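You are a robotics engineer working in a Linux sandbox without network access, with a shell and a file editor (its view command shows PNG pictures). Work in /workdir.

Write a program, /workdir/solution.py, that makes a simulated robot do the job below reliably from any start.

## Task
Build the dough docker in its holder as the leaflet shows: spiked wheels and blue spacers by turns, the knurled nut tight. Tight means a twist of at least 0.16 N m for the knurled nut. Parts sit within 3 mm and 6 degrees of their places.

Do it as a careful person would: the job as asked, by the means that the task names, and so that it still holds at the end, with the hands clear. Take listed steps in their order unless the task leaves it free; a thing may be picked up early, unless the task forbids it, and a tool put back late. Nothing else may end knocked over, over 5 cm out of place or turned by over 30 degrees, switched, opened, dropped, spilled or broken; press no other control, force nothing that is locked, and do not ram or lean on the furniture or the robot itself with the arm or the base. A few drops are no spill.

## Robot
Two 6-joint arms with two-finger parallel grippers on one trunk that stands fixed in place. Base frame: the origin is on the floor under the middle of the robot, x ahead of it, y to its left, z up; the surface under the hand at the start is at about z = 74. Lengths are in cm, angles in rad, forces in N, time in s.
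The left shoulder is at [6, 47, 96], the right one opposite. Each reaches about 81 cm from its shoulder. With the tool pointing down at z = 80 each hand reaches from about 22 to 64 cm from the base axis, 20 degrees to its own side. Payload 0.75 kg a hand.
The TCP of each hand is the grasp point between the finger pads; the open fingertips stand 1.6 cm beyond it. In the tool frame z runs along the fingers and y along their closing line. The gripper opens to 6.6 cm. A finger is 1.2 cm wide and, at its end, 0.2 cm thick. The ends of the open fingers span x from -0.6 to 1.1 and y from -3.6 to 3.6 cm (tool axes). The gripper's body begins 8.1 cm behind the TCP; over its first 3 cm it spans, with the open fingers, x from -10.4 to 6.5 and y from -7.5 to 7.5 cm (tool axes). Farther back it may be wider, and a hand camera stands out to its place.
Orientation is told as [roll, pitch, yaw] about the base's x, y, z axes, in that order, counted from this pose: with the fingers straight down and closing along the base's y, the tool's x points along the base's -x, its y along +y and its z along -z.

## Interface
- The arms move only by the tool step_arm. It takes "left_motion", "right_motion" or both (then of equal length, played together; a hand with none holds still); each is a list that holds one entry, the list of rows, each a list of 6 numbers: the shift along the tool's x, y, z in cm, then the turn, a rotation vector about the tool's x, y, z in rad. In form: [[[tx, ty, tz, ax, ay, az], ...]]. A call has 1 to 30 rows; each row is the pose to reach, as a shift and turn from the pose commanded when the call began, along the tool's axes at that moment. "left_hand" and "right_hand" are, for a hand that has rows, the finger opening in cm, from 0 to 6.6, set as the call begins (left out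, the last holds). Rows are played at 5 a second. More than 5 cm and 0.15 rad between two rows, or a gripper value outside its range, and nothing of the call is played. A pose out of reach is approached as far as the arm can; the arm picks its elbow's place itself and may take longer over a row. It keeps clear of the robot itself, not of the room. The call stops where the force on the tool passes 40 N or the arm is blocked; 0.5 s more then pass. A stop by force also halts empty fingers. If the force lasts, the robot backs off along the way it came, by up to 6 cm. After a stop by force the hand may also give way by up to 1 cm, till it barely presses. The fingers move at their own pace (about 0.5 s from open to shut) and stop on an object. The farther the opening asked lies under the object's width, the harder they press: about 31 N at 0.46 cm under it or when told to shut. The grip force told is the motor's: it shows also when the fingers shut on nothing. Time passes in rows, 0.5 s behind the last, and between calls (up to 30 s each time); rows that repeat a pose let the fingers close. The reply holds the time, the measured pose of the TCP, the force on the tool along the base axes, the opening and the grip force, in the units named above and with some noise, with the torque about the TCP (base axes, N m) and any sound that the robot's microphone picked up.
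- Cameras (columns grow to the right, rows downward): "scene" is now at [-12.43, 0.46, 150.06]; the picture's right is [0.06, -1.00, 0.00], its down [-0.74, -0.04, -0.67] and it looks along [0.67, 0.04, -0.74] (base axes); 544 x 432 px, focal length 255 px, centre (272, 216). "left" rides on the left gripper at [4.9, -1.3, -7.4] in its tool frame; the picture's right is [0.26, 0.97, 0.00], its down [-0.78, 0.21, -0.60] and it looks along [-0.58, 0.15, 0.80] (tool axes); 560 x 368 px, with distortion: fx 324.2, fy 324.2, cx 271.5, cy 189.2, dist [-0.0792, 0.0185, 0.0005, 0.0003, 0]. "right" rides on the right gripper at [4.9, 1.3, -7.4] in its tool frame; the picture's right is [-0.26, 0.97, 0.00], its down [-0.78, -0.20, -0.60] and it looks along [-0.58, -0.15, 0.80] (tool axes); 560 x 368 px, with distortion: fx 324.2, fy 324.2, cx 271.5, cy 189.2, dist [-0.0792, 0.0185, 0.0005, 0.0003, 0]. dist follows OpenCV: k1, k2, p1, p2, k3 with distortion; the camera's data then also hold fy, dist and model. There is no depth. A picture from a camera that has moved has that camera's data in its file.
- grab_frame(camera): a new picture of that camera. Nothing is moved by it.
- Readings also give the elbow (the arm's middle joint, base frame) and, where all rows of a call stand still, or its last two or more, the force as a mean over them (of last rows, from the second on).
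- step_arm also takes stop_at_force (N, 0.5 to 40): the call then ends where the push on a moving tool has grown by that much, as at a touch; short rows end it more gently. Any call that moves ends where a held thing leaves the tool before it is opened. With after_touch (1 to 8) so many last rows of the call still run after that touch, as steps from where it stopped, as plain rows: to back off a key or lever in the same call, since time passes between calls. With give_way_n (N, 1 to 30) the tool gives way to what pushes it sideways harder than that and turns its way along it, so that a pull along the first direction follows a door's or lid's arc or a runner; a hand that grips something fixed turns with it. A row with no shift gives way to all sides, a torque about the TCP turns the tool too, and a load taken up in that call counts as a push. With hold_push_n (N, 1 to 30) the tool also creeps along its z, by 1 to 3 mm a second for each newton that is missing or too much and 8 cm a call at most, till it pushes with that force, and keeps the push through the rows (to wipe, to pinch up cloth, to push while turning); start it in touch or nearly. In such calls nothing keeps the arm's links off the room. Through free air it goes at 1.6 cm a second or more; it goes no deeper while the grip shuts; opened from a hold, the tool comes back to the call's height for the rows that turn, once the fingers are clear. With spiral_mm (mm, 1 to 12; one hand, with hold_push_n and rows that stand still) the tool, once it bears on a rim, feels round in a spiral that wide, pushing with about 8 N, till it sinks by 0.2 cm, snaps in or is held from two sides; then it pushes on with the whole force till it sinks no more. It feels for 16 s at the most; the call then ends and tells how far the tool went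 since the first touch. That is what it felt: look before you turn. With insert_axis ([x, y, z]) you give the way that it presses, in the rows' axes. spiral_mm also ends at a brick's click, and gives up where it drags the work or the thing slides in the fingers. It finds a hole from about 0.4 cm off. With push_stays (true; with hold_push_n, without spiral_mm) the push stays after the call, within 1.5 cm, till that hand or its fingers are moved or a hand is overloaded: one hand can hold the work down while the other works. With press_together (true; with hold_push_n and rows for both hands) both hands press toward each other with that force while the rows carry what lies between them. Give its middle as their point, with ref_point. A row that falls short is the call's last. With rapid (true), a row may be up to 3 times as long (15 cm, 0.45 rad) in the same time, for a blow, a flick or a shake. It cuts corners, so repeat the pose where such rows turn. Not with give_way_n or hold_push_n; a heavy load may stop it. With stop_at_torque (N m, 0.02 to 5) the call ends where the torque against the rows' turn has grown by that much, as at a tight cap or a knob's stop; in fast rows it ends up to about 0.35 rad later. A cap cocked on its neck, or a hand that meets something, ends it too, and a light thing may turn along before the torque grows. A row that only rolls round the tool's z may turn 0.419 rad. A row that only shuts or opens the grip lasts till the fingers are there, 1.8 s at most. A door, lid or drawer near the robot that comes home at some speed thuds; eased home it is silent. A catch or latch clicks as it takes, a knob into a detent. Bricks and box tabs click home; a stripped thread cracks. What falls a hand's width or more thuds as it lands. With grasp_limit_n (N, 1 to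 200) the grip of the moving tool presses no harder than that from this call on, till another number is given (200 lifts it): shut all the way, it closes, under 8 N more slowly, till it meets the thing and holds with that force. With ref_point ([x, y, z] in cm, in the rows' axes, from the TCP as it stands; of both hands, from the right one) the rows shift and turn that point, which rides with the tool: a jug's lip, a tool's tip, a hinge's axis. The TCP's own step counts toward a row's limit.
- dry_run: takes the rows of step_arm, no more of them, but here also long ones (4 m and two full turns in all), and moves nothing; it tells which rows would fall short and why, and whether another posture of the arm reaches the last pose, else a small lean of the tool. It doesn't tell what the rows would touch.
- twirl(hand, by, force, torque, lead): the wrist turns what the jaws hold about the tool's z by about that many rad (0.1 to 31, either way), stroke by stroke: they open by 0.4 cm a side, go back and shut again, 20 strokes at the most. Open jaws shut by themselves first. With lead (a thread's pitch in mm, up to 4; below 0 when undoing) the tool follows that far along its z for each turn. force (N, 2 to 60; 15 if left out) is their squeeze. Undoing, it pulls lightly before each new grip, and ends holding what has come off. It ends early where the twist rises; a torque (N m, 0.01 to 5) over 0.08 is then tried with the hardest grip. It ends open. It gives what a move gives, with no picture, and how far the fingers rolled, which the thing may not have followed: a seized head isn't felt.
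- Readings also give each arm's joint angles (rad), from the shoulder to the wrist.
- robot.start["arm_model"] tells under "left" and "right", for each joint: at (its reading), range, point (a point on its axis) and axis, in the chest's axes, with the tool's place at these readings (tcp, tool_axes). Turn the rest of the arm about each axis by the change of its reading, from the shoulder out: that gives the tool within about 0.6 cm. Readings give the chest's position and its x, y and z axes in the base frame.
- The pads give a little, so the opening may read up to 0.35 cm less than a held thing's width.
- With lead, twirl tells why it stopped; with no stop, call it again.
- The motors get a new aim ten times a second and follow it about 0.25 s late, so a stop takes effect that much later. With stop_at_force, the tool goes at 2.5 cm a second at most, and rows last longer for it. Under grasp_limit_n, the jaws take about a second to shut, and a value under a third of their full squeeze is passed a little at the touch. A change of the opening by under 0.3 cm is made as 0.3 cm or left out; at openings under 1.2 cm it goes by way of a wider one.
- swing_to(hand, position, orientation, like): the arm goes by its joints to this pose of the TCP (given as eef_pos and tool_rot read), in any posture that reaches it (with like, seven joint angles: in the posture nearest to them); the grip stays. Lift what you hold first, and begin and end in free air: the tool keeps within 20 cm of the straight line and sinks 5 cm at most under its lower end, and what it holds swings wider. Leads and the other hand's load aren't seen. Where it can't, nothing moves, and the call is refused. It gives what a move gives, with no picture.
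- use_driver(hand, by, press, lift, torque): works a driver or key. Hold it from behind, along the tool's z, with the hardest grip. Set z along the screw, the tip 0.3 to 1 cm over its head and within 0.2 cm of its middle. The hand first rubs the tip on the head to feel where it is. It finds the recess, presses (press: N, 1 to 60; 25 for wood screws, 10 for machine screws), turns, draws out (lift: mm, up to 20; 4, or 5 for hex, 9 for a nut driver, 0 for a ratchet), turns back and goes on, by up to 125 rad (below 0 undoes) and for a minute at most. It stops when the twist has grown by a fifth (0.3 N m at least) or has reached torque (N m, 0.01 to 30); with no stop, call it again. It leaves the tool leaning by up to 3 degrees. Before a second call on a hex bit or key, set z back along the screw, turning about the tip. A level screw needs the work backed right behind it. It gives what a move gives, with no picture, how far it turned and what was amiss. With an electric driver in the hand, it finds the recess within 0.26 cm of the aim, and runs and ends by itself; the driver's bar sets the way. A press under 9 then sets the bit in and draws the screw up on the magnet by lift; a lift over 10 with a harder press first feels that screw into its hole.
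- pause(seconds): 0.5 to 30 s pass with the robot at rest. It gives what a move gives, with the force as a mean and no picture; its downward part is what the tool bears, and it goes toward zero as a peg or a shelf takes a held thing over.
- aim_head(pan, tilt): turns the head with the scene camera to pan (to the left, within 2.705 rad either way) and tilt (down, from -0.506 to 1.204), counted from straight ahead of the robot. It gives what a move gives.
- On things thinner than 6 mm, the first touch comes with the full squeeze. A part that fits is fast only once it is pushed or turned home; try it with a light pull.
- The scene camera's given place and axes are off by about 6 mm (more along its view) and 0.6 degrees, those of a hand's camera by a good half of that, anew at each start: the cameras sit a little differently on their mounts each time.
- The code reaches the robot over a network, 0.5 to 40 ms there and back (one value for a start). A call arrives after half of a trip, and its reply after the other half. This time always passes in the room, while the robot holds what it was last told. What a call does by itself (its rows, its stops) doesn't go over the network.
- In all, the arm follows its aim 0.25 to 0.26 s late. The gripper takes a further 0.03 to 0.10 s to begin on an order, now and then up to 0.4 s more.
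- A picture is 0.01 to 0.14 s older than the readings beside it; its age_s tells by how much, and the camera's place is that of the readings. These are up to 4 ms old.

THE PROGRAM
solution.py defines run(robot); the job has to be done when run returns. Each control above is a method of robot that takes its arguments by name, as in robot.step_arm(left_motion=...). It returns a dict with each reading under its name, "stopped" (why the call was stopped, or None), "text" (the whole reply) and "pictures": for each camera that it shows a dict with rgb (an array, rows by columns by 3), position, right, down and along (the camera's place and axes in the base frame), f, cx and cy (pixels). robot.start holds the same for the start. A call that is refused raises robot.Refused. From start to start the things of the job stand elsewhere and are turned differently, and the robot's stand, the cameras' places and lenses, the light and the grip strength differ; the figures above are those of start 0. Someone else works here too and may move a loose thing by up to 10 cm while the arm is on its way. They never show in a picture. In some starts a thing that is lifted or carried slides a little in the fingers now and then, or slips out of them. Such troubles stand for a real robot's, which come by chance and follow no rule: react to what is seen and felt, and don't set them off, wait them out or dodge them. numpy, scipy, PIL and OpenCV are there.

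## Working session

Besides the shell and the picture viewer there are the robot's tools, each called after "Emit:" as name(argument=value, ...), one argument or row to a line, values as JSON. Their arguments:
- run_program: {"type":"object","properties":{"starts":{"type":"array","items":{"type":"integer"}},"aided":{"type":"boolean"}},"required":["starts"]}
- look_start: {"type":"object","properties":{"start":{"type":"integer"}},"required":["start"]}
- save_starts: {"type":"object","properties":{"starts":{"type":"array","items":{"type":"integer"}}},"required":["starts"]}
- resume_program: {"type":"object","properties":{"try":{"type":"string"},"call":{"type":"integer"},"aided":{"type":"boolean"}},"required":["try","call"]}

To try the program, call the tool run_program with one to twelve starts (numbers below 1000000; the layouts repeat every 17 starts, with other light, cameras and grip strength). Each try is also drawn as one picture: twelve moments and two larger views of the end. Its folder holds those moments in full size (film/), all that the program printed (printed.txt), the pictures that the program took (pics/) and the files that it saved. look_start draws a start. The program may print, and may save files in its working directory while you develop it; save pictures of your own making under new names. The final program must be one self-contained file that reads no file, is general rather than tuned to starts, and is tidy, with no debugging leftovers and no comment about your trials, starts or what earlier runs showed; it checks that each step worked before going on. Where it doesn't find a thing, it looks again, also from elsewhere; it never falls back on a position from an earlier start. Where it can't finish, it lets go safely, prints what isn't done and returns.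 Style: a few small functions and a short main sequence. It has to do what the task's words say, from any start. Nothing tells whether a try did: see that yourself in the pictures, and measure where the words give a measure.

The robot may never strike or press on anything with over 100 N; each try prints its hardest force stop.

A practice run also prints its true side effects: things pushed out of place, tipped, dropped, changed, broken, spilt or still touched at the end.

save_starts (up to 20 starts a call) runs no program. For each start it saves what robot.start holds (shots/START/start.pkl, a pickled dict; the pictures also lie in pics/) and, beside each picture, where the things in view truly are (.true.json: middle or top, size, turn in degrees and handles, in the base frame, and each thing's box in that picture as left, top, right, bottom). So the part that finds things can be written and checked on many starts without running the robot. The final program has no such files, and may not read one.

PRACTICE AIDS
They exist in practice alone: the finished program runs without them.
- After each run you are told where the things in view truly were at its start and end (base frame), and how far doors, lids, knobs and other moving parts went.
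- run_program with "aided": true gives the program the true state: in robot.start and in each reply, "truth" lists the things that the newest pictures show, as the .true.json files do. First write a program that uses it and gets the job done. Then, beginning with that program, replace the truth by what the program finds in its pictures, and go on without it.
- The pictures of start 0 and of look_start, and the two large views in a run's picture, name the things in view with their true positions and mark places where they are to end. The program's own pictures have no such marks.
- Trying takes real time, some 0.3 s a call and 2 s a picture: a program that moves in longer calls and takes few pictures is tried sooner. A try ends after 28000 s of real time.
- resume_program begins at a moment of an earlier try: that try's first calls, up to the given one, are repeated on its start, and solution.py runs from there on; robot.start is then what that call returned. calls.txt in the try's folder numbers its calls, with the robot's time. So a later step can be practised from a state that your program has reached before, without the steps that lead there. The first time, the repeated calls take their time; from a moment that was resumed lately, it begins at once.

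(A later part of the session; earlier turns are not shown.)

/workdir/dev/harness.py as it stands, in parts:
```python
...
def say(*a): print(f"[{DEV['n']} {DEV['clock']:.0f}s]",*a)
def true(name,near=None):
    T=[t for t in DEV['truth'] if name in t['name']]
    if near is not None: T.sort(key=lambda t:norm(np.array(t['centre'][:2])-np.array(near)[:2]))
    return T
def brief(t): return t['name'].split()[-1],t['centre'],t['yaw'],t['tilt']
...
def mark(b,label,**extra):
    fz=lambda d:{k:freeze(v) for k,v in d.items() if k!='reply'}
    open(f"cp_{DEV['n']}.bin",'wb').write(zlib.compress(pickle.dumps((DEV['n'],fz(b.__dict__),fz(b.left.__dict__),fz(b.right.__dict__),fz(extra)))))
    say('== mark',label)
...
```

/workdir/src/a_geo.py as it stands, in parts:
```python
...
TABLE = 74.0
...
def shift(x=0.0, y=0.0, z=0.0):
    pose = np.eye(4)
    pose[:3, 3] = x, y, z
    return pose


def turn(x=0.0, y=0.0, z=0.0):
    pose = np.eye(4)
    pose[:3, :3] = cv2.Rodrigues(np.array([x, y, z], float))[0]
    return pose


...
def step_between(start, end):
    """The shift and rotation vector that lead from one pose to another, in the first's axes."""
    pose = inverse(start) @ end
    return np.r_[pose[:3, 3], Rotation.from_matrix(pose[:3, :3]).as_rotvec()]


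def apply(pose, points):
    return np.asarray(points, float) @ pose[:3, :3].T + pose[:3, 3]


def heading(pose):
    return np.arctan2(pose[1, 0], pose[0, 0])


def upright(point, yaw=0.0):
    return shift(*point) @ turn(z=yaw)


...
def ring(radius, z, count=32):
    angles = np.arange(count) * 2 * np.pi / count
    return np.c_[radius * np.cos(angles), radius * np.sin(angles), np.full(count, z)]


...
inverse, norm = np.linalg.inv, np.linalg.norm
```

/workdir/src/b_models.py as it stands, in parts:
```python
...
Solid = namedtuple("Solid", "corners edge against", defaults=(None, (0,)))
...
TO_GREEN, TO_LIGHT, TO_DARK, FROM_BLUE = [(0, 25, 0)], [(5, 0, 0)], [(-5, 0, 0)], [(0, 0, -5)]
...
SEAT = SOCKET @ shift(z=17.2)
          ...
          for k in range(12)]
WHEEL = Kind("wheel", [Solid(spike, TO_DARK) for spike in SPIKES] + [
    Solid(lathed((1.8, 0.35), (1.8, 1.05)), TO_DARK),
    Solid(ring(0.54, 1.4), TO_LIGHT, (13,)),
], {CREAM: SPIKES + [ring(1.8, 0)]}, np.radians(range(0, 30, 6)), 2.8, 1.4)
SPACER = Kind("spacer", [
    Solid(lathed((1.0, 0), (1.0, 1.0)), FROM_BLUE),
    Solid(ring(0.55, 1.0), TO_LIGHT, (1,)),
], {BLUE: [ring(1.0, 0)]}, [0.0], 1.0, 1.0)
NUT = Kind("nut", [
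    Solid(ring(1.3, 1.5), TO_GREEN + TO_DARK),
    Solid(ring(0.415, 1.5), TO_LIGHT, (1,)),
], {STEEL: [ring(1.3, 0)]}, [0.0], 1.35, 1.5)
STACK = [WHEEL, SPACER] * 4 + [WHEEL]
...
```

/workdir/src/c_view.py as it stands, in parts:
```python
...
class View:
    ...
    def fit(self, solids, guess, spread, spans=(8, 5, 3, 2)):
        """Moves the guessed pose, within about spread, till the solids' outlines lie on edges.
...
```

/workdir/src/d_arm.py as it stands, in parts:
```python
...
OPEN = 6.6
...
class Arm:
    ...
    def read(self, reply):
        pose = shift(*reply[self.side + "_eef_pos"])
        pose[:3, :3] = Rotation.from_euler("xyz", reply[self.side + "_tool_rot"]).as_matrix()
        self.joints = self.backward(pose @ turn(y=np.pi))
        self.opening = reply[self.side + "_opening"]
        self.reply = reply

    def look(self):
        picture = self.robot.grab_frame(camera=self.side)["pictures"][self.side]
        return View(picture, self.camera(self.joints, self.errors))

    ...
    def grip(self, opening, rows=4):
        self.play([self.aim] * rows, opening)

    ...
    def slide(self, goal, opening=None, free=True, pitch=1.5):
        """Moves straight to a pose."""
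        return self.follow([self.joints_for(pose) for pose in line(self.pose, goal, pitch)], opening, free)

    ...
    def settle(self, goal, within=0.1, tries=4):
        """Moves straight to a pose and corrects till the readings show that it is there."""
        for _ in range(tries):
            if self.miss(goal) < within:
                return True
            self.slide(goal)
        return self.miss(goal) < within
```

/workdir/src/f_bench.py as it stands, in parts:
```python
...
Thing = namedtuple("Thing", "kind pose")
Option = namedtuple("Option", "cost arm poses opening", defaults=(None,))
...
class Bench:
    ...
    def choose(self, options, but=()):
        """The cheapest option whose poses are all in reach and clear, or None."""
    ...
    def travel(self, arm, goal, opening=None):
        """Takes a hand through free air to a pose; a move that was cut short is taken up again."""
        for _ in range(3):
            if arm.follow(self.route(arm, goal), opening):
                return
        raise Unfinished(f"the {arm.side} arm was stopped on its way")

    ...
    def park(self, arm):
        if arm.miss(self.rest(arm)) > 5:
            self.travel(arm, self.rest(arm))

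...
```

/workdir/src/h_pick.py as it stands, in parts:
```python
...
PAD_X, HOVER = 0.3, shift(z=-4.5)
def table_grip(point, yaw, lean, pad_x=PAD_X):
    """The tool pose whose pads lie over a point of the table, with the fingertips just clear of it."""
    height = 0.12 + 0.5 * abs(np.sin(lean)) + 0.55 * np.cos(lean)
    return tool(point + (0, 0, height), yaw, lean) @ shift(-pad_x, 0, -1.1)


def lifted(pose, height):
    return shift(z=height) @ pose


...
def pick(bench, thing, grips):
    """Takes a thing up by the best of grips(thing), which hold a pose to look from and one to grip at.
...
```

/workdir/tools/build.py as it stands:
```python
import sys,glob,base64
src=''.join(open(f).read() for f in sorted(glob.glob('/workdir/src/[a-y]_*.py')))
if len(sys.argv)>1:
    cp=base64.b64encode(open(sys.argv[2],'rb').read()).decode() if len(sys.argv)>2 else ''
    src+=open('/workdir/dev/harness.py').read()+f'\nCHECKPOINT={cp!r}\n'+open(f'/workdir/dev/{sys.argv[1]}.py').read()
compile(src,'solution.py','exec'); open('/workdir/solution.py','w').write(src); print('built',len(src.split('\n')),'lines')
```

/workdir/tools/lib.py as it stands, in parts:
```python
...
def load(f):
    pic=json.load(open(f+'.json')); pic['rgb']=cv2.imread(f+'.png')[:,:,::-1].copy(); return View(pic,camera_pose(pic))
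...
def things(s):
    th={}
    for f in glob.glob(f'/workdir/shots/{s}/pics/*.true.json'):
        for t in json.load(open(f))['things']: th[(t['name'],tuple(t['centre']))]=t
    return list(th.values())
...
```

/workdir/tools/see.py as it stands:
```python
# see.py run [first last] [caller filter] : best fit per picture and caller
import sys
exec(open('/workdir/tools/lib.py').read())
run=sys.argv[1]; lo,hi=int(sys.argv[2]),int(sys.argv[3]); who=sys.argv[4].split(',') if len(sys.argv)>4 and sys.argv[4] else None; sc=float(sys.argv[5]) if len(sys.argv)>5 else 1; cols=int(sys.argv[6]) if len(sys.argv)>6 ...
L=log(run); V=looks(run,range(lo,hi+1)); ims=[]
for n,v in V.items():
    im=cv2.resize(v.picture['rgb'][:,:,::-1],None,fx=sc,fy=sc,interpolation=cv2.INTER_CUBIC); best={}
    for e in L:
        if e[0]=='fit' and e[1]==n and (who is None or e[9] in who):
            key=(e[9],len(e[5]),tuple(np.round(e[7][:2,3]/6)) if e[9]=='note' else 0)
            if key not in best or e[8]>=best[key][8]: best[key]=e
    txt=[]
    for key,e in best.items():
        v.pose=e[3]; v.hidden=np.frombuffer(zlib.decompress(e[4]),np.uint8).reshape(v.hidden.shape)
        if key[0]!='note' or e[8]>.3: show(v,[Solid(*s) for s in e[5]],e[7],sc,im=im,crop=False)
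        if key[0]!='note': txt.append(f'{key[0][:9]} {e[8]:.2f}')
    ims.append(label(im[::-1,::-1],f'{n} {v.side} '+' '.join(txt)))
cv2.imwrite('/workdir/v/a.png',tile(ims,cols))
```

View /workdir/v/a.png

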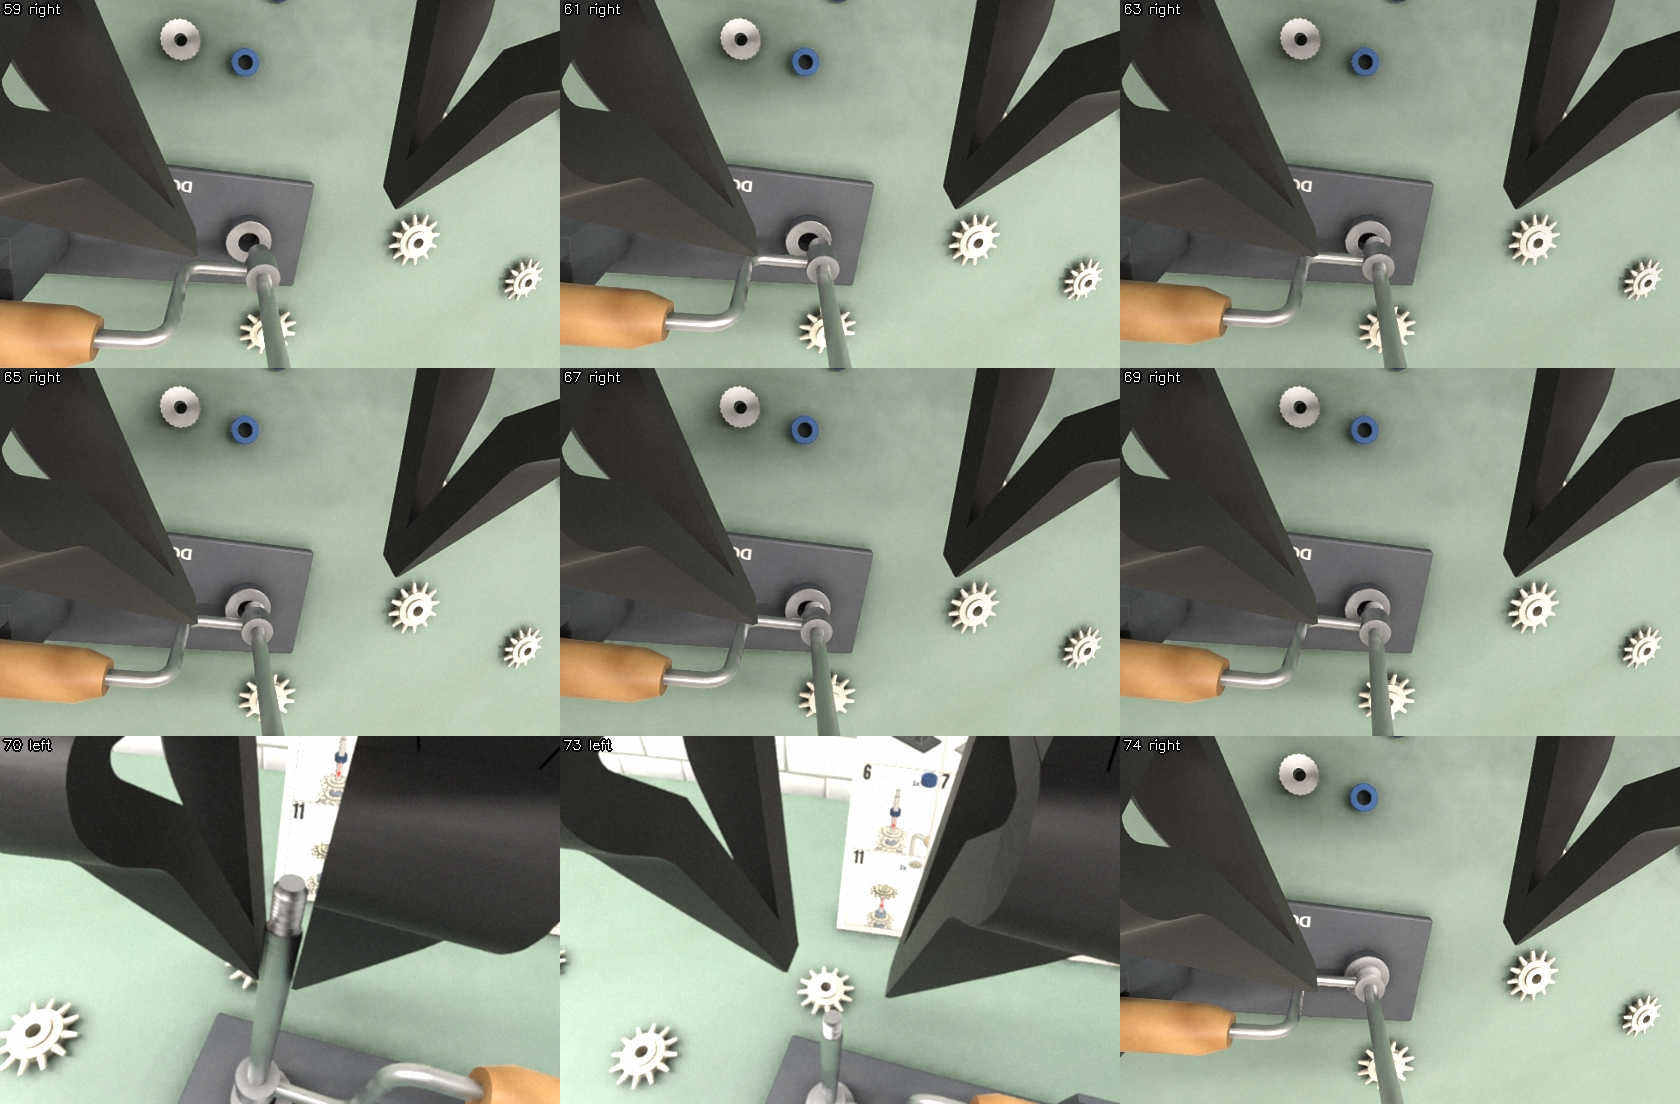

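```bash
cd /workdir; cat > src/j_thread.py <<'E'


# ---------------------------------------------------------------- wheels, spacers and the nut

def part_grips(bench, thing, leans, pad_x=PAD_X):
    """Ways to take a round part such that the same hand can hold it level over the axle.

    A wheel is taken with each finger between two spikes.
    """
    tip, options = (bench.holder.pose @ SEAT)[:3, 3], []
    yaws = heading(thing.pose) + (YAWS[1::2] if thing.kind is WHEEL else YAWS)
    for arm in bench.arms:
        for lean in leans:
            grips = [table_grip(thing.pose[:3, 3], yaw, lean, pad_x) for yaw in yaws]
            options += [Option(abs(lean - 0.3), arm, [grip @ HOVER, grip], min(OPEN, 2 * thing.kind.radius + 1.6)) for grip in grips]
    return options


def over_axle(bench, arm, held):
    """The tool poses that hold a part level just over the axle's tip."""
    tip = (bench.holder.pose @ SEAT)[:3, 3]
    return [Option(0, arm, [lifted(pose, 1.5), lifted(pose, -5), lifted(pose, 2) @ shift(y=5), lifted(pose, 2) @ shift(y=-5)])
            for yaw in YAWS for pose in [upright(tip, yaw) @ inverse(held)]]
E
cat > dev/e6.py <<'E'
def pr(tag,arm,kind,held):
    p=(arm.pose@held@shift(z=kind.thickness/2))[:3,3]; T=true(kind.name,p)
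    say(tag,brief(T[0])[1:] if T else None,'exp',p,arm.opening,arm.reply[arm.side+'_gripper_force'],arm.reply.get(arm.side+'_contact_force'))
def experiment(b):
    arm=b.left; b.park(b.right); arm.grip(OPEN)
    for kind,lean,dy in ((WHEEL,0,0),(WHEEL,0,.26),(WHEEL,.5,0),(SPACER,0,0),(SPACER,.5,0),(NUT,0,0)):
        thing=min([t for t in b.things if t.kind is kind],key=lambda t:norm(t.pose[:2,3]-(35,20)))
        got=pick(b,thing,lambda t:[o for o in part_grips(b,t._replace(pose=t.pose@turn(z=dy)),[lean],0 if kind is NUT else PAD_X) if o.arm is arm])
        if not got: say('failed',kind.name,lean); continue
        _,held=got; home=arm.pose; pr(f'{kind.name} {lean} {dy}',arm,kind,held); arm.load=np.array([[*held[:3,3],kind.radius]])
        v=b.look(arm); f=v.fit(kind.solids,arm.pose@held,[.3,.3,.3,.05,.05,.1],(16,10,6,3,2)); say(f.support,step_between(arm.pose@held,f.pose))
        o=b.choose(over_axle(b,arm,held),but=[b.built])
        if o and not dy:
            b.travel(arm,o.poses[2]); b.look(arm); pr('beside',arm,kind,held); arm.slide(o.poses[3]); b.look(arm); arm.slide(o.poses[0]); b.look(arm); b.travel(arm,home)
        arm.slide(lifted(home,-4.8),free=False); arm.grip(min(OPEN,2*kind.radius+1.5)); b.things.append(Thing(kind,upright((*(arm.pose@held)[:2,3],TABLE),heading(arm.pose@held)))); arm.load=arm.load[:0]; arm.slide(arm.pose@HOVER)
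    mark(b,'tried')
E
python3 tools/build.py e6 runs/018_start7/cp_74.bin
```

```text
built 1058 lines
```

Emit:
resume_program(
  try="018_start7",
  call=74,
  aided=true,
)

```text
start 7: the program ran to its end; ended at 220 s after 76 calls; force stops 0; side effects: none; picture: runs/019_start7/film.png
truly, at the start (base frame, cm): docker holder middle [44.3, -0.9, 79.4], turned -94.0 degrees; docker frame middle [35.9, -29.6, 75.3], turned -98.0 degrees; spiked wheel middle [35.3, 24.8, 74.7], turned -51.0 degrees; spiked wheel middle [30.1, 39.7, 74.7], turned 137.0 degrees; spiked wheel middle [45.5, 23.0, 74.7], turned 105.0 degrees; spiked wheel middle [50.8, 39.4, 74.7], turned 121.0 degrees; wheel spacer middle [33.8, -4.6, 74.5], turned -170.0 degrees; spiked wheel middle [55.3, 9.4, 74.7], turned -102.0 degrees; knurled nut middle [30.3, 0.8, 74.7], turned 18.0 degrees
truly, at the end (base frame, cm): docker holder middle [44.3, -0.9, 79.4], turned -94.0 degrees; docker frame middle [44.1, -2.3, 83.2], turned -94.0 degrees; spiked wheel middle [34.9, 24.9, 74.7], turned -50.0 degrees; wheel spacer middle [25.7, 7.5, 74.5], turned 49.0 degrees; spiked wheel middle [30.1, 39.7, 74.7], turned 137.0 degrees; wheel spacer middle [31.4, 5.3, 74.5], turned -112.0 degrees; spiked wheel middle [45.5, 23.0, 74.7], turned 105.0 degrees; wheel spacer middle [33.8, -4.6, 74.5], turned -170.0 degrees; knurled nut middle [30.5, 0.7, 74.7], turned 19.0 degrees; leaflet middle [74.5, -10.3, 87.3], turned -87.0 degrees
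[82 132s] wheel 0 0 ([35.1, 24.9, 79.3], -50.0, 1) exp [34.98 25.19 79.26] 5.3 22.0 [0.2, -0.2, -2.1]
[83 132s] 0.8849557522123894 [-0.03  0.09  0.01  0.   -0.    0.01]
[92 144s] wheel 0 0.26 ([35.0, 25.0, 79.4], -50.0, 1) exp [34.8  25.35 79.32] 5.51 22.4 [-1.1, 0.3, -2.3]
[93 144s] 0.7223796033994334 [-0.03  0.03  0.03  0.   -0.   -0.01]
[102 156s] wheel 0.5 0 ([35.1, 24.9, 79.3], -51.0, 1) exp [34.82 25.18 79.25] 5.37 21.8 [1.7, -1.4, -1.9]
[103 156s] 0.7138888888888889 [-0.02  0.09  0.05  0.02  0.02 -0.  ]
[105 160s] beside ([39.9, 5.9, 93.8], 30.0, 1) exp [39.87  6.32 93.64] 5.37 21.2 [-1.4, 2.8, -0.1]
[119 181s] spacer 0 0 ([25.6, 7.6, 79.0], 49.0, 1) exp [25.64  7.84 78.88] 1.9 22.1 [0.3, 0.2, -1.3]
[120 181s] 0.75 [ 0.01  0.08 -0.11 -0.01  0.04  0.01]
[129 194s] spacer 0.5 0 ([31.1, 5.2, 79.2], -112.0, 0) exp [31.09  5.61 79.1 ] 1.89 21.6 [0.6, 1.0, -1.9]
[130 194s] 0.7272727272727273 [-0.   -0.04  0.   -0.01  0.    0.02]
[132 197s] beside ([39.7, 5.1, 93.9], -82.0, 0) exp [39.6   5.51 93.76] 1.89 22.0 [-1.8, 1.1, 0.4]
[146 215s] nut 0 0 ([30.3, 0.9, 79.3], 19.0, 1) exp [30.21  1.32 79.42] 2.58 22.3 [0.7, 0.3, -2.6]
[147 215s] 0.7816091954022989 [ 0.12 -0.13 -0.08 -0.02  0.01  0.  ]
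[150 220s] == mark tried
[150 220s] end; real 207 cpu 2
```

```bash
cd /workdir; python3 tools/see.py 019_start7 74 300 experiment,measure 0.7 5
```

```text
(no output)
```

View /workdir/v/a.png

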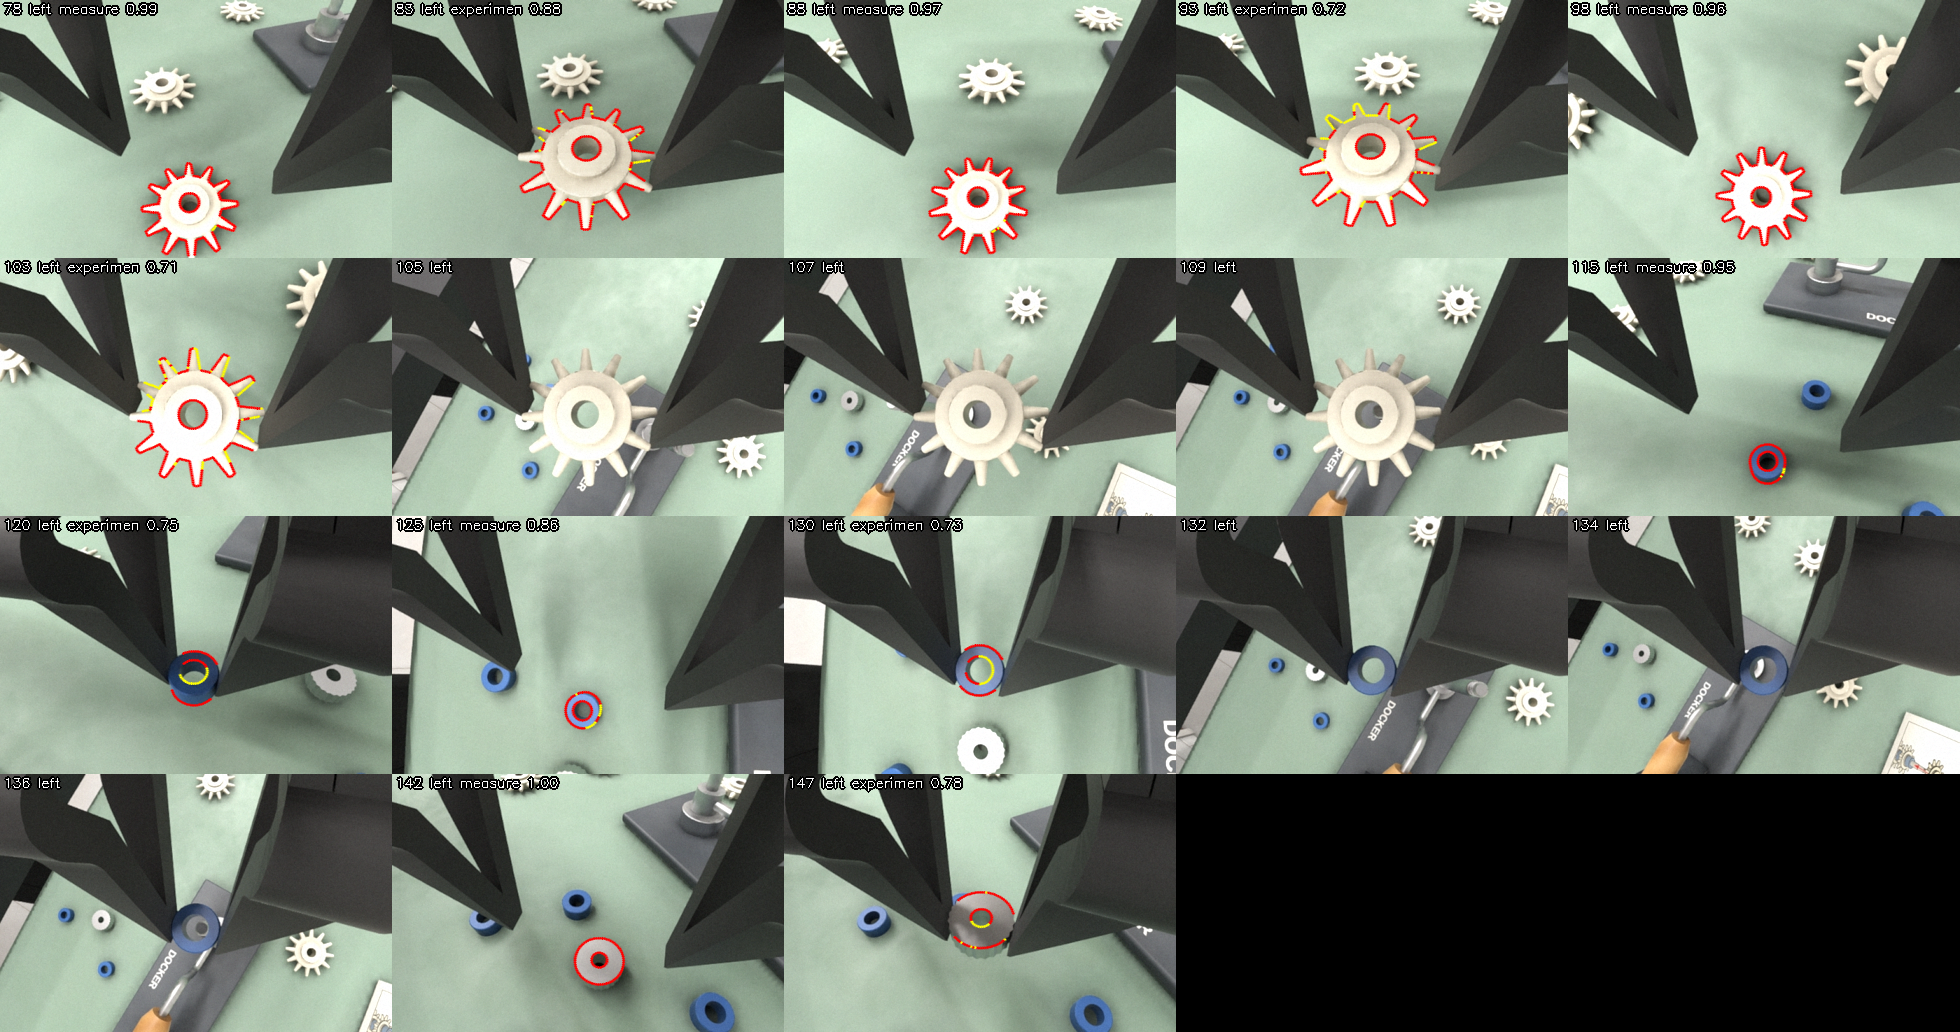

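```bash
cd /workdir; cat > src/j_thread.py <<'E'


# ---------------------------------------------------------------- wheels, spacers and the nut

def over_axle(bench, arm, held):
    """Ways to hold a part level over the axle: two poses that show the tip beside it, then on and down the axle."""
    tip = (bench.holder.pose @ SEAT)[:3, 3]
    options = []
    for yaw in YAWS:
        pose = upright(tip, yaw) @ inverse(held)
        seen = apply(inverse(pose), tip)
        beside = [pose @ shift(*seen - (2.0, side * arm.sign, 5.0)) for side in (4.7, -4.4)]
        options.append(Option(0, arm, beside + [pose, lifted(pose, -5)]))
    return options


def part_grips(bench, thing, leans, pad_x=PAD_X):
    """Ways to take a round part such that the same hand can hold it level over the axle.

    A wheel is taken with each finger between two spikes.
    """
    point, options = thing.pose[:3, 3], []
    yaws = heading(thing.pose) + (YAWS[1::2] if thing.kind is WHEEL else YAWS)
    opening = min(OPEN, 2 * thing.kind.radius + 1.6)
    for arm in bench.arms:
        for lean in leans:
            onward = bench.choose(over_axle(bench, arm, inverse(table_grip(point, 0, lean, pad_x)) @ upright(point)),
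                                  but=[bench.built])
            options += [Option(onward.cost + 2 * abs(lean - 0.4), arm, [grip @ HOVER, grip], opening)
                        for yaw in yaws if onward for grip in [table_grip(point, yaw, lean, pad_x)]]
    return options
E
python3 - <<'E'
s=open('/workdir/src/b_models.py').read()
s=s.replace("Solid(spike, TO_DARK)","Solid(spike, TO_GREEN + TO_DARK)").replace("(1.8, 1.05)), TO_DARK)","(1.8, 1.05)), TO_GREEN + TO_DARK)")
s=s.replace("Solid(ring(0.54, 1.4), TO_LIGHT,","Solid(ring(0.54, 1.4), TO_LIGHT + TO_DARK,").replace("Solid(ring(0.55, 1.0), TO_LIGHT,","Solid(ring(0.55, 1.0), TO_LIGHT + TO_DARK,").replace("Solid(ring(0.415, 1.5), TO_LIGHT,","Solid(ring(0.415, 1.5), TO_LIGHT + TO_DARK,")
open('/workdir/src/b_models.py','w').write(s)
E
cat > dev/e7.py <<'E'
def pr(tag,arm,kind,held):
    p=(arm.pose@held@shift(z=kind.thickness/2))[:3,3]; T=true(kind.name,p)
    say(tag,brief(T[0])[1:] if T else None,'exp',p,arm.opening,arm.reply.get(arm.side+'_contact_force'),brief(true('frame')[0])[1:])
    return np.array(T[0]['centre'])-p
def experiment(b):
    h=true('holder')[0]; tip=np.r_[np.array(h['centre'][:2])-7.5*np.array([np.cos(np.radians(h['yaw'])),np.sin(np.radians(h['yaw']))]),91.2]; say(tip)
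    for k,kind in enumerate(STACK):
        thing=min([t for t in b.things if t.kind is kind],key=lambda t:norm(t.pose[:2,3]-(35,20)))
        arm,held=pick(b,thing,lambda t:part_grips(b,t,[(.45,.45,.2,.2,.6,.6,.3,.45,.45)[k]])); arm.load=np.array([[*held[:3,3],kind.radius]])
        o=b.choose(over_axle(b,arm,held),but=[b.built])
        b.travel(arm,o.poses[0]); b.look(arm); arm.slide(o.poses[1]); b.look(arm); g=lifted(o.poses[2],1); arm.slide(g); arm.settle(g)
        e=pr(f'{k} {kind.name} {arm.side}',arm,kind,held)
        g=shift(*(tip-e-(o.poses[2]@held)[:3,3]))@o.poses[2]; ok=arm.settle(lifted(g,.35),.07,6); b.look(arm); pr(f'  over {ok}',arm,kind,held)
        for z in (-1,-2.5,-min(5,(11.5-1.2*k))):
            arm.slide(lifted(g,z),free=False,pitch=.6); pr(f'  {z} lag {(arm.pose-lifted(g,z))[:3,3]}',arm,kind,held)
            if (arm.pose-lifted(g,z))[2,3]>.7: return
        arm.grip(min(OPEN,2*kind.radius+1.5)); arm.load=arm.load[:0]; arm.slide(lifted(g,3)); b.built.append(kind)
        say('  left',[brief(t)[1:] for t in true(kind.name,tip)[:k//2+1]]); mark(b,k)
E
python3 tools/build.py e7 runs/019_start7/cp_150.bin
```

```text
built 1068 lines
```

Emit:
resume_program(
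  try="019_start7",
  call=150,
  aided=true,
)

```text
start 7: the program ran to its end; ended at 499 s after 218 calls; force stops 0; side effects: none; picture: runs/020_start7/film.png
truly, at the start (base frame, cm): docker holder middle [44.3, -0.9, 79.4], turned -94.0 degrees; docker frame middle [35.9, -29.6, 75.3], turned -98.0 degrees; spiked wheel middle [35.3, 24.8, 74.7], turned -51.0 degrees; spiked wheel middle [30.1, 39.7, 74.7], turned 137.0 degrees; spiked wheel middle [45.5, 23.0, 74.7], turned 105.0 degrees; spiked wheel middle [50.8, 39.4, 74.7], turned 121.0 degrees; wheel spacer middle [33.8, -4.6, 74.5], turned -170.0 degrees; spiked wheel middle [55.3, 9.4, 74.7], turned -102.0 degrees; knurled nut middle [30.3, 0.8, 74.7], turned 18.0 degrees
truly, at the end (base frame, cm): docker holder middle [44.3, -0.9, 79.4], turned -94.0 degrees; docker frame middle [44.1, -2.5, 83.2], turned -94.0 degrees; spiked wheel middle [44.8, 6.5, 79.3], turned 0.0 degrees; spiked wheel middle [44.8, 6.5, 82.7], turned -135.0 degrees; spiked wheel middle [49.4, 8.6, 75.9], turned -79.0 degrees; spiked wheel middle [47.7, 18.1, 74.7], turned -61.0 degrees; spiked wheel middle [58.8, -21.6, 74.7], turned 82.0 degrees; knurled nut middle [30.5, 0.7, 74.7], turned 19.0 degrees; leaflet middle [74.5, -10.3, 87.3], turned -87.0 degrees
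.3, 1.5] ([44.1, -2.4, 83.2], -94.0, 0)
[314 430s]   -1 lag [-0.06 -0.04 -0.28] ([44.8, 6.5, 79.3], 0.0, 0) exp [ 44.76   7.04 104.26] 5.36 [3.9, -4.2, 1.8] ([44.1, -2.4, 83.2], -94.0, 0)
[315 431s]   -2.5 lag [-0.04 -0.04 -0.23] ([44.8, 6.5, 79.3], 0.0, 0) exp [ 44.78   7.04 102.81] 5.36 [4.3, -5.2, 1.9] ([44.1, -2.4, 83.2], -94.0, 0)
[316 433s]   -4.300000000000001 lag [-0.01 -0.03 -0.2 ] ([44.8, 6.5, 79.3], 0.0, 0) exp [ 44.81   7.04 101.04] 5.36 [4.5, -2.9, 0.8] ([44.1, -2.4, 83.2], -94.0, 0)
[318 436s]   left [([44.8, 6.5, 79.3], 0.0, 0), ([44.8, 6.5, 81.5], 125.0, 0), ([44.8, 6.5, 82.7], -135.0, 0), ([44.8, 6.5, 80.5], -92.0, 0)]
[318 436s] == mark 6
[332 455s] 7 spacer left ([44.8, 6.5, 81.5], 125.0, 0) exp [44.75  7.03 92.75] 1.85 [2.1, -2.1, -0.5] ([44.1, -2.4, 83.2], -94.0, 0)
[338 461s]   over True ([44.8, 6.7, 103.5], -154.0, 0) exp [ 44.81   7.16 103.31] 1.85 [-3.4, 1.8, -0.2] ([44.1, -2.4, 83.2], -94.0, 0)
[339 462s]   -1 lag [ 0.09 -0.02  0.4 ] ([44.9, 6.6, 102.5], -154.0, 0) exp [ 44.88   7.1  102.34] 1.85 [1.4, -1.0, 1.6] ([44.1, -2.4, 83.2], -94.0, 0)
[340 464s]   -2.5 lag [0.09 0.04 0.39] ([44.9, 6.6, 101.0], -154.0, 0) exp [ 44.87   7.15 100.84] 1.85 [0.9, -1.3, 2.3] ([44.1, -2.4, 83.2], -94.0, 0)
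[341 465s]   -3.0999999999999996 lag [0.08 0.07 0.21] ([44.9, 6.7, 100.2], -154.0, 0) exp [ 44.86   7.19 100.05] 1.85 [0.2, -0.8, 1.4] ([44.1, -2.4, 83.2], -94.0, 0)
[343 468s]   left [([44.8, 6.5, 81.5], 126.0, 0), ([44.8, 6.5, 80.5], -91.0, 0), ([44.8, 6.5, 84.9], -133.0, 0)]
[343 468s] == mark 7
[356 485s] 8 wheel left ([44.8, 6.5, 79.3], 0.0, 0) exp [44.81  6.98 92.88] 5.37 [3.1, -3.1, -0.2] ([44.1, -2.5, 83.2], -94.0, 0)
[363 492s]   over False ([45.0, 6.6, 106.1], 120.0, 1) exp [ 44.92   7.   105.92] 5.37 [2.9, -2.5, 1.1] ([44.1, -2.5, 83.2], -94.0, 0)
[364 494s]   -1 lag [-0.02  0.03 -0.04] ([44.9, 6.7, 104.6], 120.0, 1) exp [ 44.81   7.1  104.44] 5.37 [4.4, -3.1, 1.3] ([44.1, -2.5, 83.2], -94.0, 0)
[365 495s]   -2.5 lag [-0.03  0.07 -0.01] ([44.9, 6.7, 103.1], 120.0, 1) exp [ 44.8    7.14 102.98] 5.37 [4.1, -4.0, 0.7] ([44.1, -2.5, 83.2], -94.0, 0)
[366 496s]   -1.9000000000000004 lag [-0.13  0.1  -0.01] ([44.8, 6.8, 103.7], 120.0, 1) exp [ 44.7    7.17 103.57] 5.37 [-2.5, 2.3, -1.1] ([44.1, -2.5, 83.2], -94.0, 0)
[368 499s]   left [([44.8, 6.5, 79.3], 0.0, 0), ([44.8, 6.5, 81.5], 126.0, 0), ([44.8, 6.5, 82.7], -135.0, 0), ([44.8, 6.5, 80.5], -92.0, 0), ([49.4, 8.6, 75.9], -79.0, 0)]
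[368 499s] == mark 8
[368 499s] end; real 555 cpu 4
```

```bash
cd /workdir && ls && wc -l src/*.py dev/*.py tools/*.py && cat src/a_geo.py src/b_models.py
```

```text
dev
pics
runs
shots
solution.py
src
start0
tools
v
   81 src/a_geo.py
   80 src/b_models.py
  116 src/c_view.py
  153 src/d_arm.py
   69 src/e_maps.py
  247 src/f_bench.py
   95 src/g_survey.py
   67 src/h_pick.py
   41 src/i_frame.py
   31 src/j_thread.py
   23 dev/e1.py
   17 dev/e2.py
   18 dev/e3.py
   23 dev/e4.py
   11 dev/e5.py
   16 dev/e6.py
   18 dev/e7.py
   67 dev/harness.py
   23 tools/base0.py
   23 tools/base1.py
    6 tools/build.py
   68 tools/kin.py
   75 tools/lib.py
   14 tools/m.py
   18 tools/see.py
   60 tools/vis0.py
 1460 total
"""Builds the dough docker in its holder: the frame, wheels and spacers by turns, the nut.

Lengths are in cm, angles in rad, and a pose is a 4 x 4 matrix in the base frame.
"""
from collections import namedtuple

import cv2
import numpy as np
from scipy.spatial.transform import Rotation

TABLE = 74.0


class Unfinished(Exception):
    """A step could not be done."""


# ---------------------------------------------------------------- poses and shapes

def shift(x=0.0, y=0.0, z=0.0):
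    pose = np.eye(4)
    pose[:3, 3] = x, y, z
    return pose


def turn(x=0.0, y=0.0, z=0.0):
    pose = np.eye(4)
    pose[:3, :3] = cv2.Rodrigues(np.array([x, y, z], float))[0]
    return pose


def moved(step):
    """The pose of a shift and a rotation vector, given as six numbers."""
    return shift(*step[:3]) @ turn(*step[3:6])


def step_between(start, end):
    """The shift and rotation vector that lead from one pose to another, in the first's axes."""
    pose = inverse(start) @ end
    return np.r_[pose[:3, 3], Rotation.from_matrix(pose[:3, :3]).as_rotvec()]


def apply(pose, points):
    return np.asarray(points, float) @ pose[:3, :3].T + pose[:3, 3]


def heading(pose):
    return np.arctan2(pose[1, 0], pose[0, 0])


def upright(point, yaw=0.0):
    return shift(*point) @ turn(z=yaw)


def tool(point, yaw, lean=0.0):
    """A tool pose with a level closing line; the fingers lean toward the camera's side, yaw."""
    return upright(point, yaw) @ turn(y=-lean) @ turn(x=np.pi)


def line(start, end, pitch=1.5):
    """The poses on the straight way from start to end."""
    step = step_between(start, end)
    count = int(max(norm(step[:3]) / pitch, norm(step[3:]) / 0.1)) + 1
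    return [start @ moved(step * k / count) for k in range(1, count + 1)]


def ring(radius, z, count=32):
    angles = np.arange(count) * 2 * np.pi / count
    return np.c_[radius * np.cos(angles), radius * np.sin(angles), np.full(count, z)]


def lathed(*profile, count=32):
    """The corners of a round body about z, from (radius, z) pairs."""
    return np.vstack([ring(radius, z, count) for radius, z in profile])


def block(xs, ys, zs):
    return np.array([(x, y, z) for x in xs for y in ys for z in zs], float)


inverse, norm = np.linalg.inv, np.linalg.norm


# ---------------------------------------------------------------- the things

# A solid is convex. Its edge lists the changes of (light, green, blue) of which one is met on
# leaving it, each scaled to 1; against numbers the solids behind that edge, 0 for none.
Solid = namedtuple("Solid", "corners edge against", defaults=(None, (0,)))
# A kind of thing: its solids, its patches of colour from above, the turns in which it is sought,
# its radius and thickness if it is round, and the frame's own pose if it is a lying frame.
Kind = namedtuple("Kind", "name solids patches turns radius thickness lying", defaults=(0, 0, None))
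# Something that stands in a hand's way: a rectangle grown by a radius, up to a height.
Obstacle = namedtuple("Obstacle", "pose half radius top")

TO_GREEN, TO_LIGHT, TO_DARK, FROM_BLUE = [(0, 25, 0)], [(5, 0, 0)], [(-5, 0, 0)], [(0, 0, -5)]
TO_ANY = TO_GREEN + TO_LIGHT + TO_DARK
DARK, STEEL, CREAM, BLUE, WOOD = range(5)
ALONG_X = turn(y=np.pi / 2)

SOCKET, RING_TOP, RING_RADIUS = shift(-7.5, 0, 0), 2.6, 1.8
PLATE = block((-12.5, 12.5), (-5, 5), (0.2, 0.95))
HOLDER = Kind("holder", [
    Solid(PLATE, TO_GREEN),
    Solid(apply(SOCKET, ring(RING_RADIUS, RING_TOP)), TO_DARK, (0, 1)),
    Solid(apply(SOCKET, ring(0.845, RING_TOP)), TO_LIGHT, (2,)),
    Solid(block((6, 8.44), (-2.19, 2.19), (1, 10.7)), TO_GREEN),
], {DARK: [PLATE]}, np.radians(range(0, 180, 3)))

# The frame's origin is its threaded tip; z runs up the axle and x along the handle.
FOOT, COLLAR, THREAD, WIRE_X, HANDLE_Z = -16.0, -12.75, -1.4, 5.0, -7.14
SEAT = SOCKET @ shift(z=17.2)
FRAME_SOLIDS = [
    Solid(lathed((0.62, FOOT), (0.72, FOOT + 0.15), (0.72, -14.6)), TO_ANY),
    Solid(apply(shift(z=-13.7) @ ALONG_X, lathed((0.31, 0.9), (0.31, WIRE_X - 0.9))), TO_ANY),
    Solid(lathed((0.92, -14.6), (0.92, COLLAR)), TO_ANY),
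    Solid(apply(shift(x=WIRE_X), lathed((0.31, -12.8), (0.31, HANDLE_Z - 0.9))), TO_ANY),
    Solid(apply(shift(z=HANDLE_Z) @ ALONG_X, lathed((0.31, WIRE_X + 0.9), (0.31, 8))), TO_ANY),
    Solid(lathed((0.42, COLLAR), (0.42, THREAD)), TO_ANY),
    Solid(lathed((0.36, THREAD), (0.36, -0.1), (0.28, 0)), TO_ANY),
    Solid(apply(shift(z=HANDLE_Z) @ ALONG_X, lathed((0.9, 8.03), (1.32, 9.3), (1.32, 18.6), (0.9, 19.2))), [(0, 0, 3)]),
]
FRAME_BALLS = np.array([(0, 0, z, 1.2) for z in range(-15, 0, 3)] + [(4.5, 0, -13, 1.2)]
                       + [(x, 0, HANDLE_Z, 1.7) for x in range(6, 20, 3)])


def lying_frame(side):
    """The frame lying on one side or the other, about its middle."""
    lying = shift(-8, -8 * side, 1.48) @ turn(x=side * (np.pi / 2 - 0.025))
    solids = [Solid(apply(lying, solid.corners), TO_GREEN) for solid in FRAME_SOLIDS]
    patches = {STEEL: [solid.corners for solid in solids[:-1]], WOOD: [solids[-1].corners]}
    return Kind("frame", solids, patches, np.radians(range(0, 360, 4)), lying=lying)


LYING_FRAMES = [lying_frame(1), lying_frame(-1)]

SPIKES = [apply(shift(z=0.7) @ turn(z=k * np.pi / 6) @ ALONG_X, lathed((0.28, 1.8), (0.135, 2.78), count=8))
          for k in range(12)]
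WHEEL = Kind("wheel", [Solid(spike, TO_GREEN + TO_DARK) for spike in SPIKES] + [
    Solid(lathed((1.8, 0.35), (1.8, 1.05)), TO_GREEN + TO_DARK),
    Solid(ring(0.54, 1.4), TO_LIGHT + TO_DARK, (13,)),
], {CREAM: SPIKES + [ring(1.8, 0)]}, np.radians(range(0, 30, 6)), 2.8, 1.4)
SPACER = Kind("spacer", [
    Solid(lathed((1.0, 0), (1.0, 1.0)), FROM_BLUE),
    Solid(ring(0.55, 1.0), TO_LIGHT + TO_DARK, (1,)),
], {BLUE: [ring(1.0, 0)]}, [0.0], 1.0, 1.0)
NUT = Kind("nut", [
    Solid(ring(1.3, 1.5), TO_GREEN + TO_DARK),
    Solid(ring(0.415, 1.5), TO_LIGHT + TO_DARK, (1,)),
], {STEEL: [ring(1.3, 0)]}, [0.0], 1.35, 1.5)
STACK = [WHEEL, SPACER] * 4 + [WHEEL]

TIP = block((-0.2, 0.8), (0, 0.17), (1.65,))
KNUCKLE = np.array([(-1.47, 0.35, -2), (1.6, 0.35, -2), (-1.47, 1.78, -2), (1.5, 1.78, -2)])


def finger_solids(opening):
    """The ends of the two fingers, then the rest of them, in the tool's axes."""
    middle = (TIP.mean(0) + 3 * KNUCKLE) / 4 + (TIP[[0, 2, 1, 3]] - TIP.mean(0)) / 4
    pieces = [(np.r_[TIP, middle], TO_LIGHT), (np.r_[middle, block((-3.2, 2.6), (0.5, 3.6), (-5.5,))], None)]
    return [Solid((corners + (0, opening / 2, 0)) * (1, side, 1), edge)
            for corners, edge in pieces for side in (1, -1)]
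```

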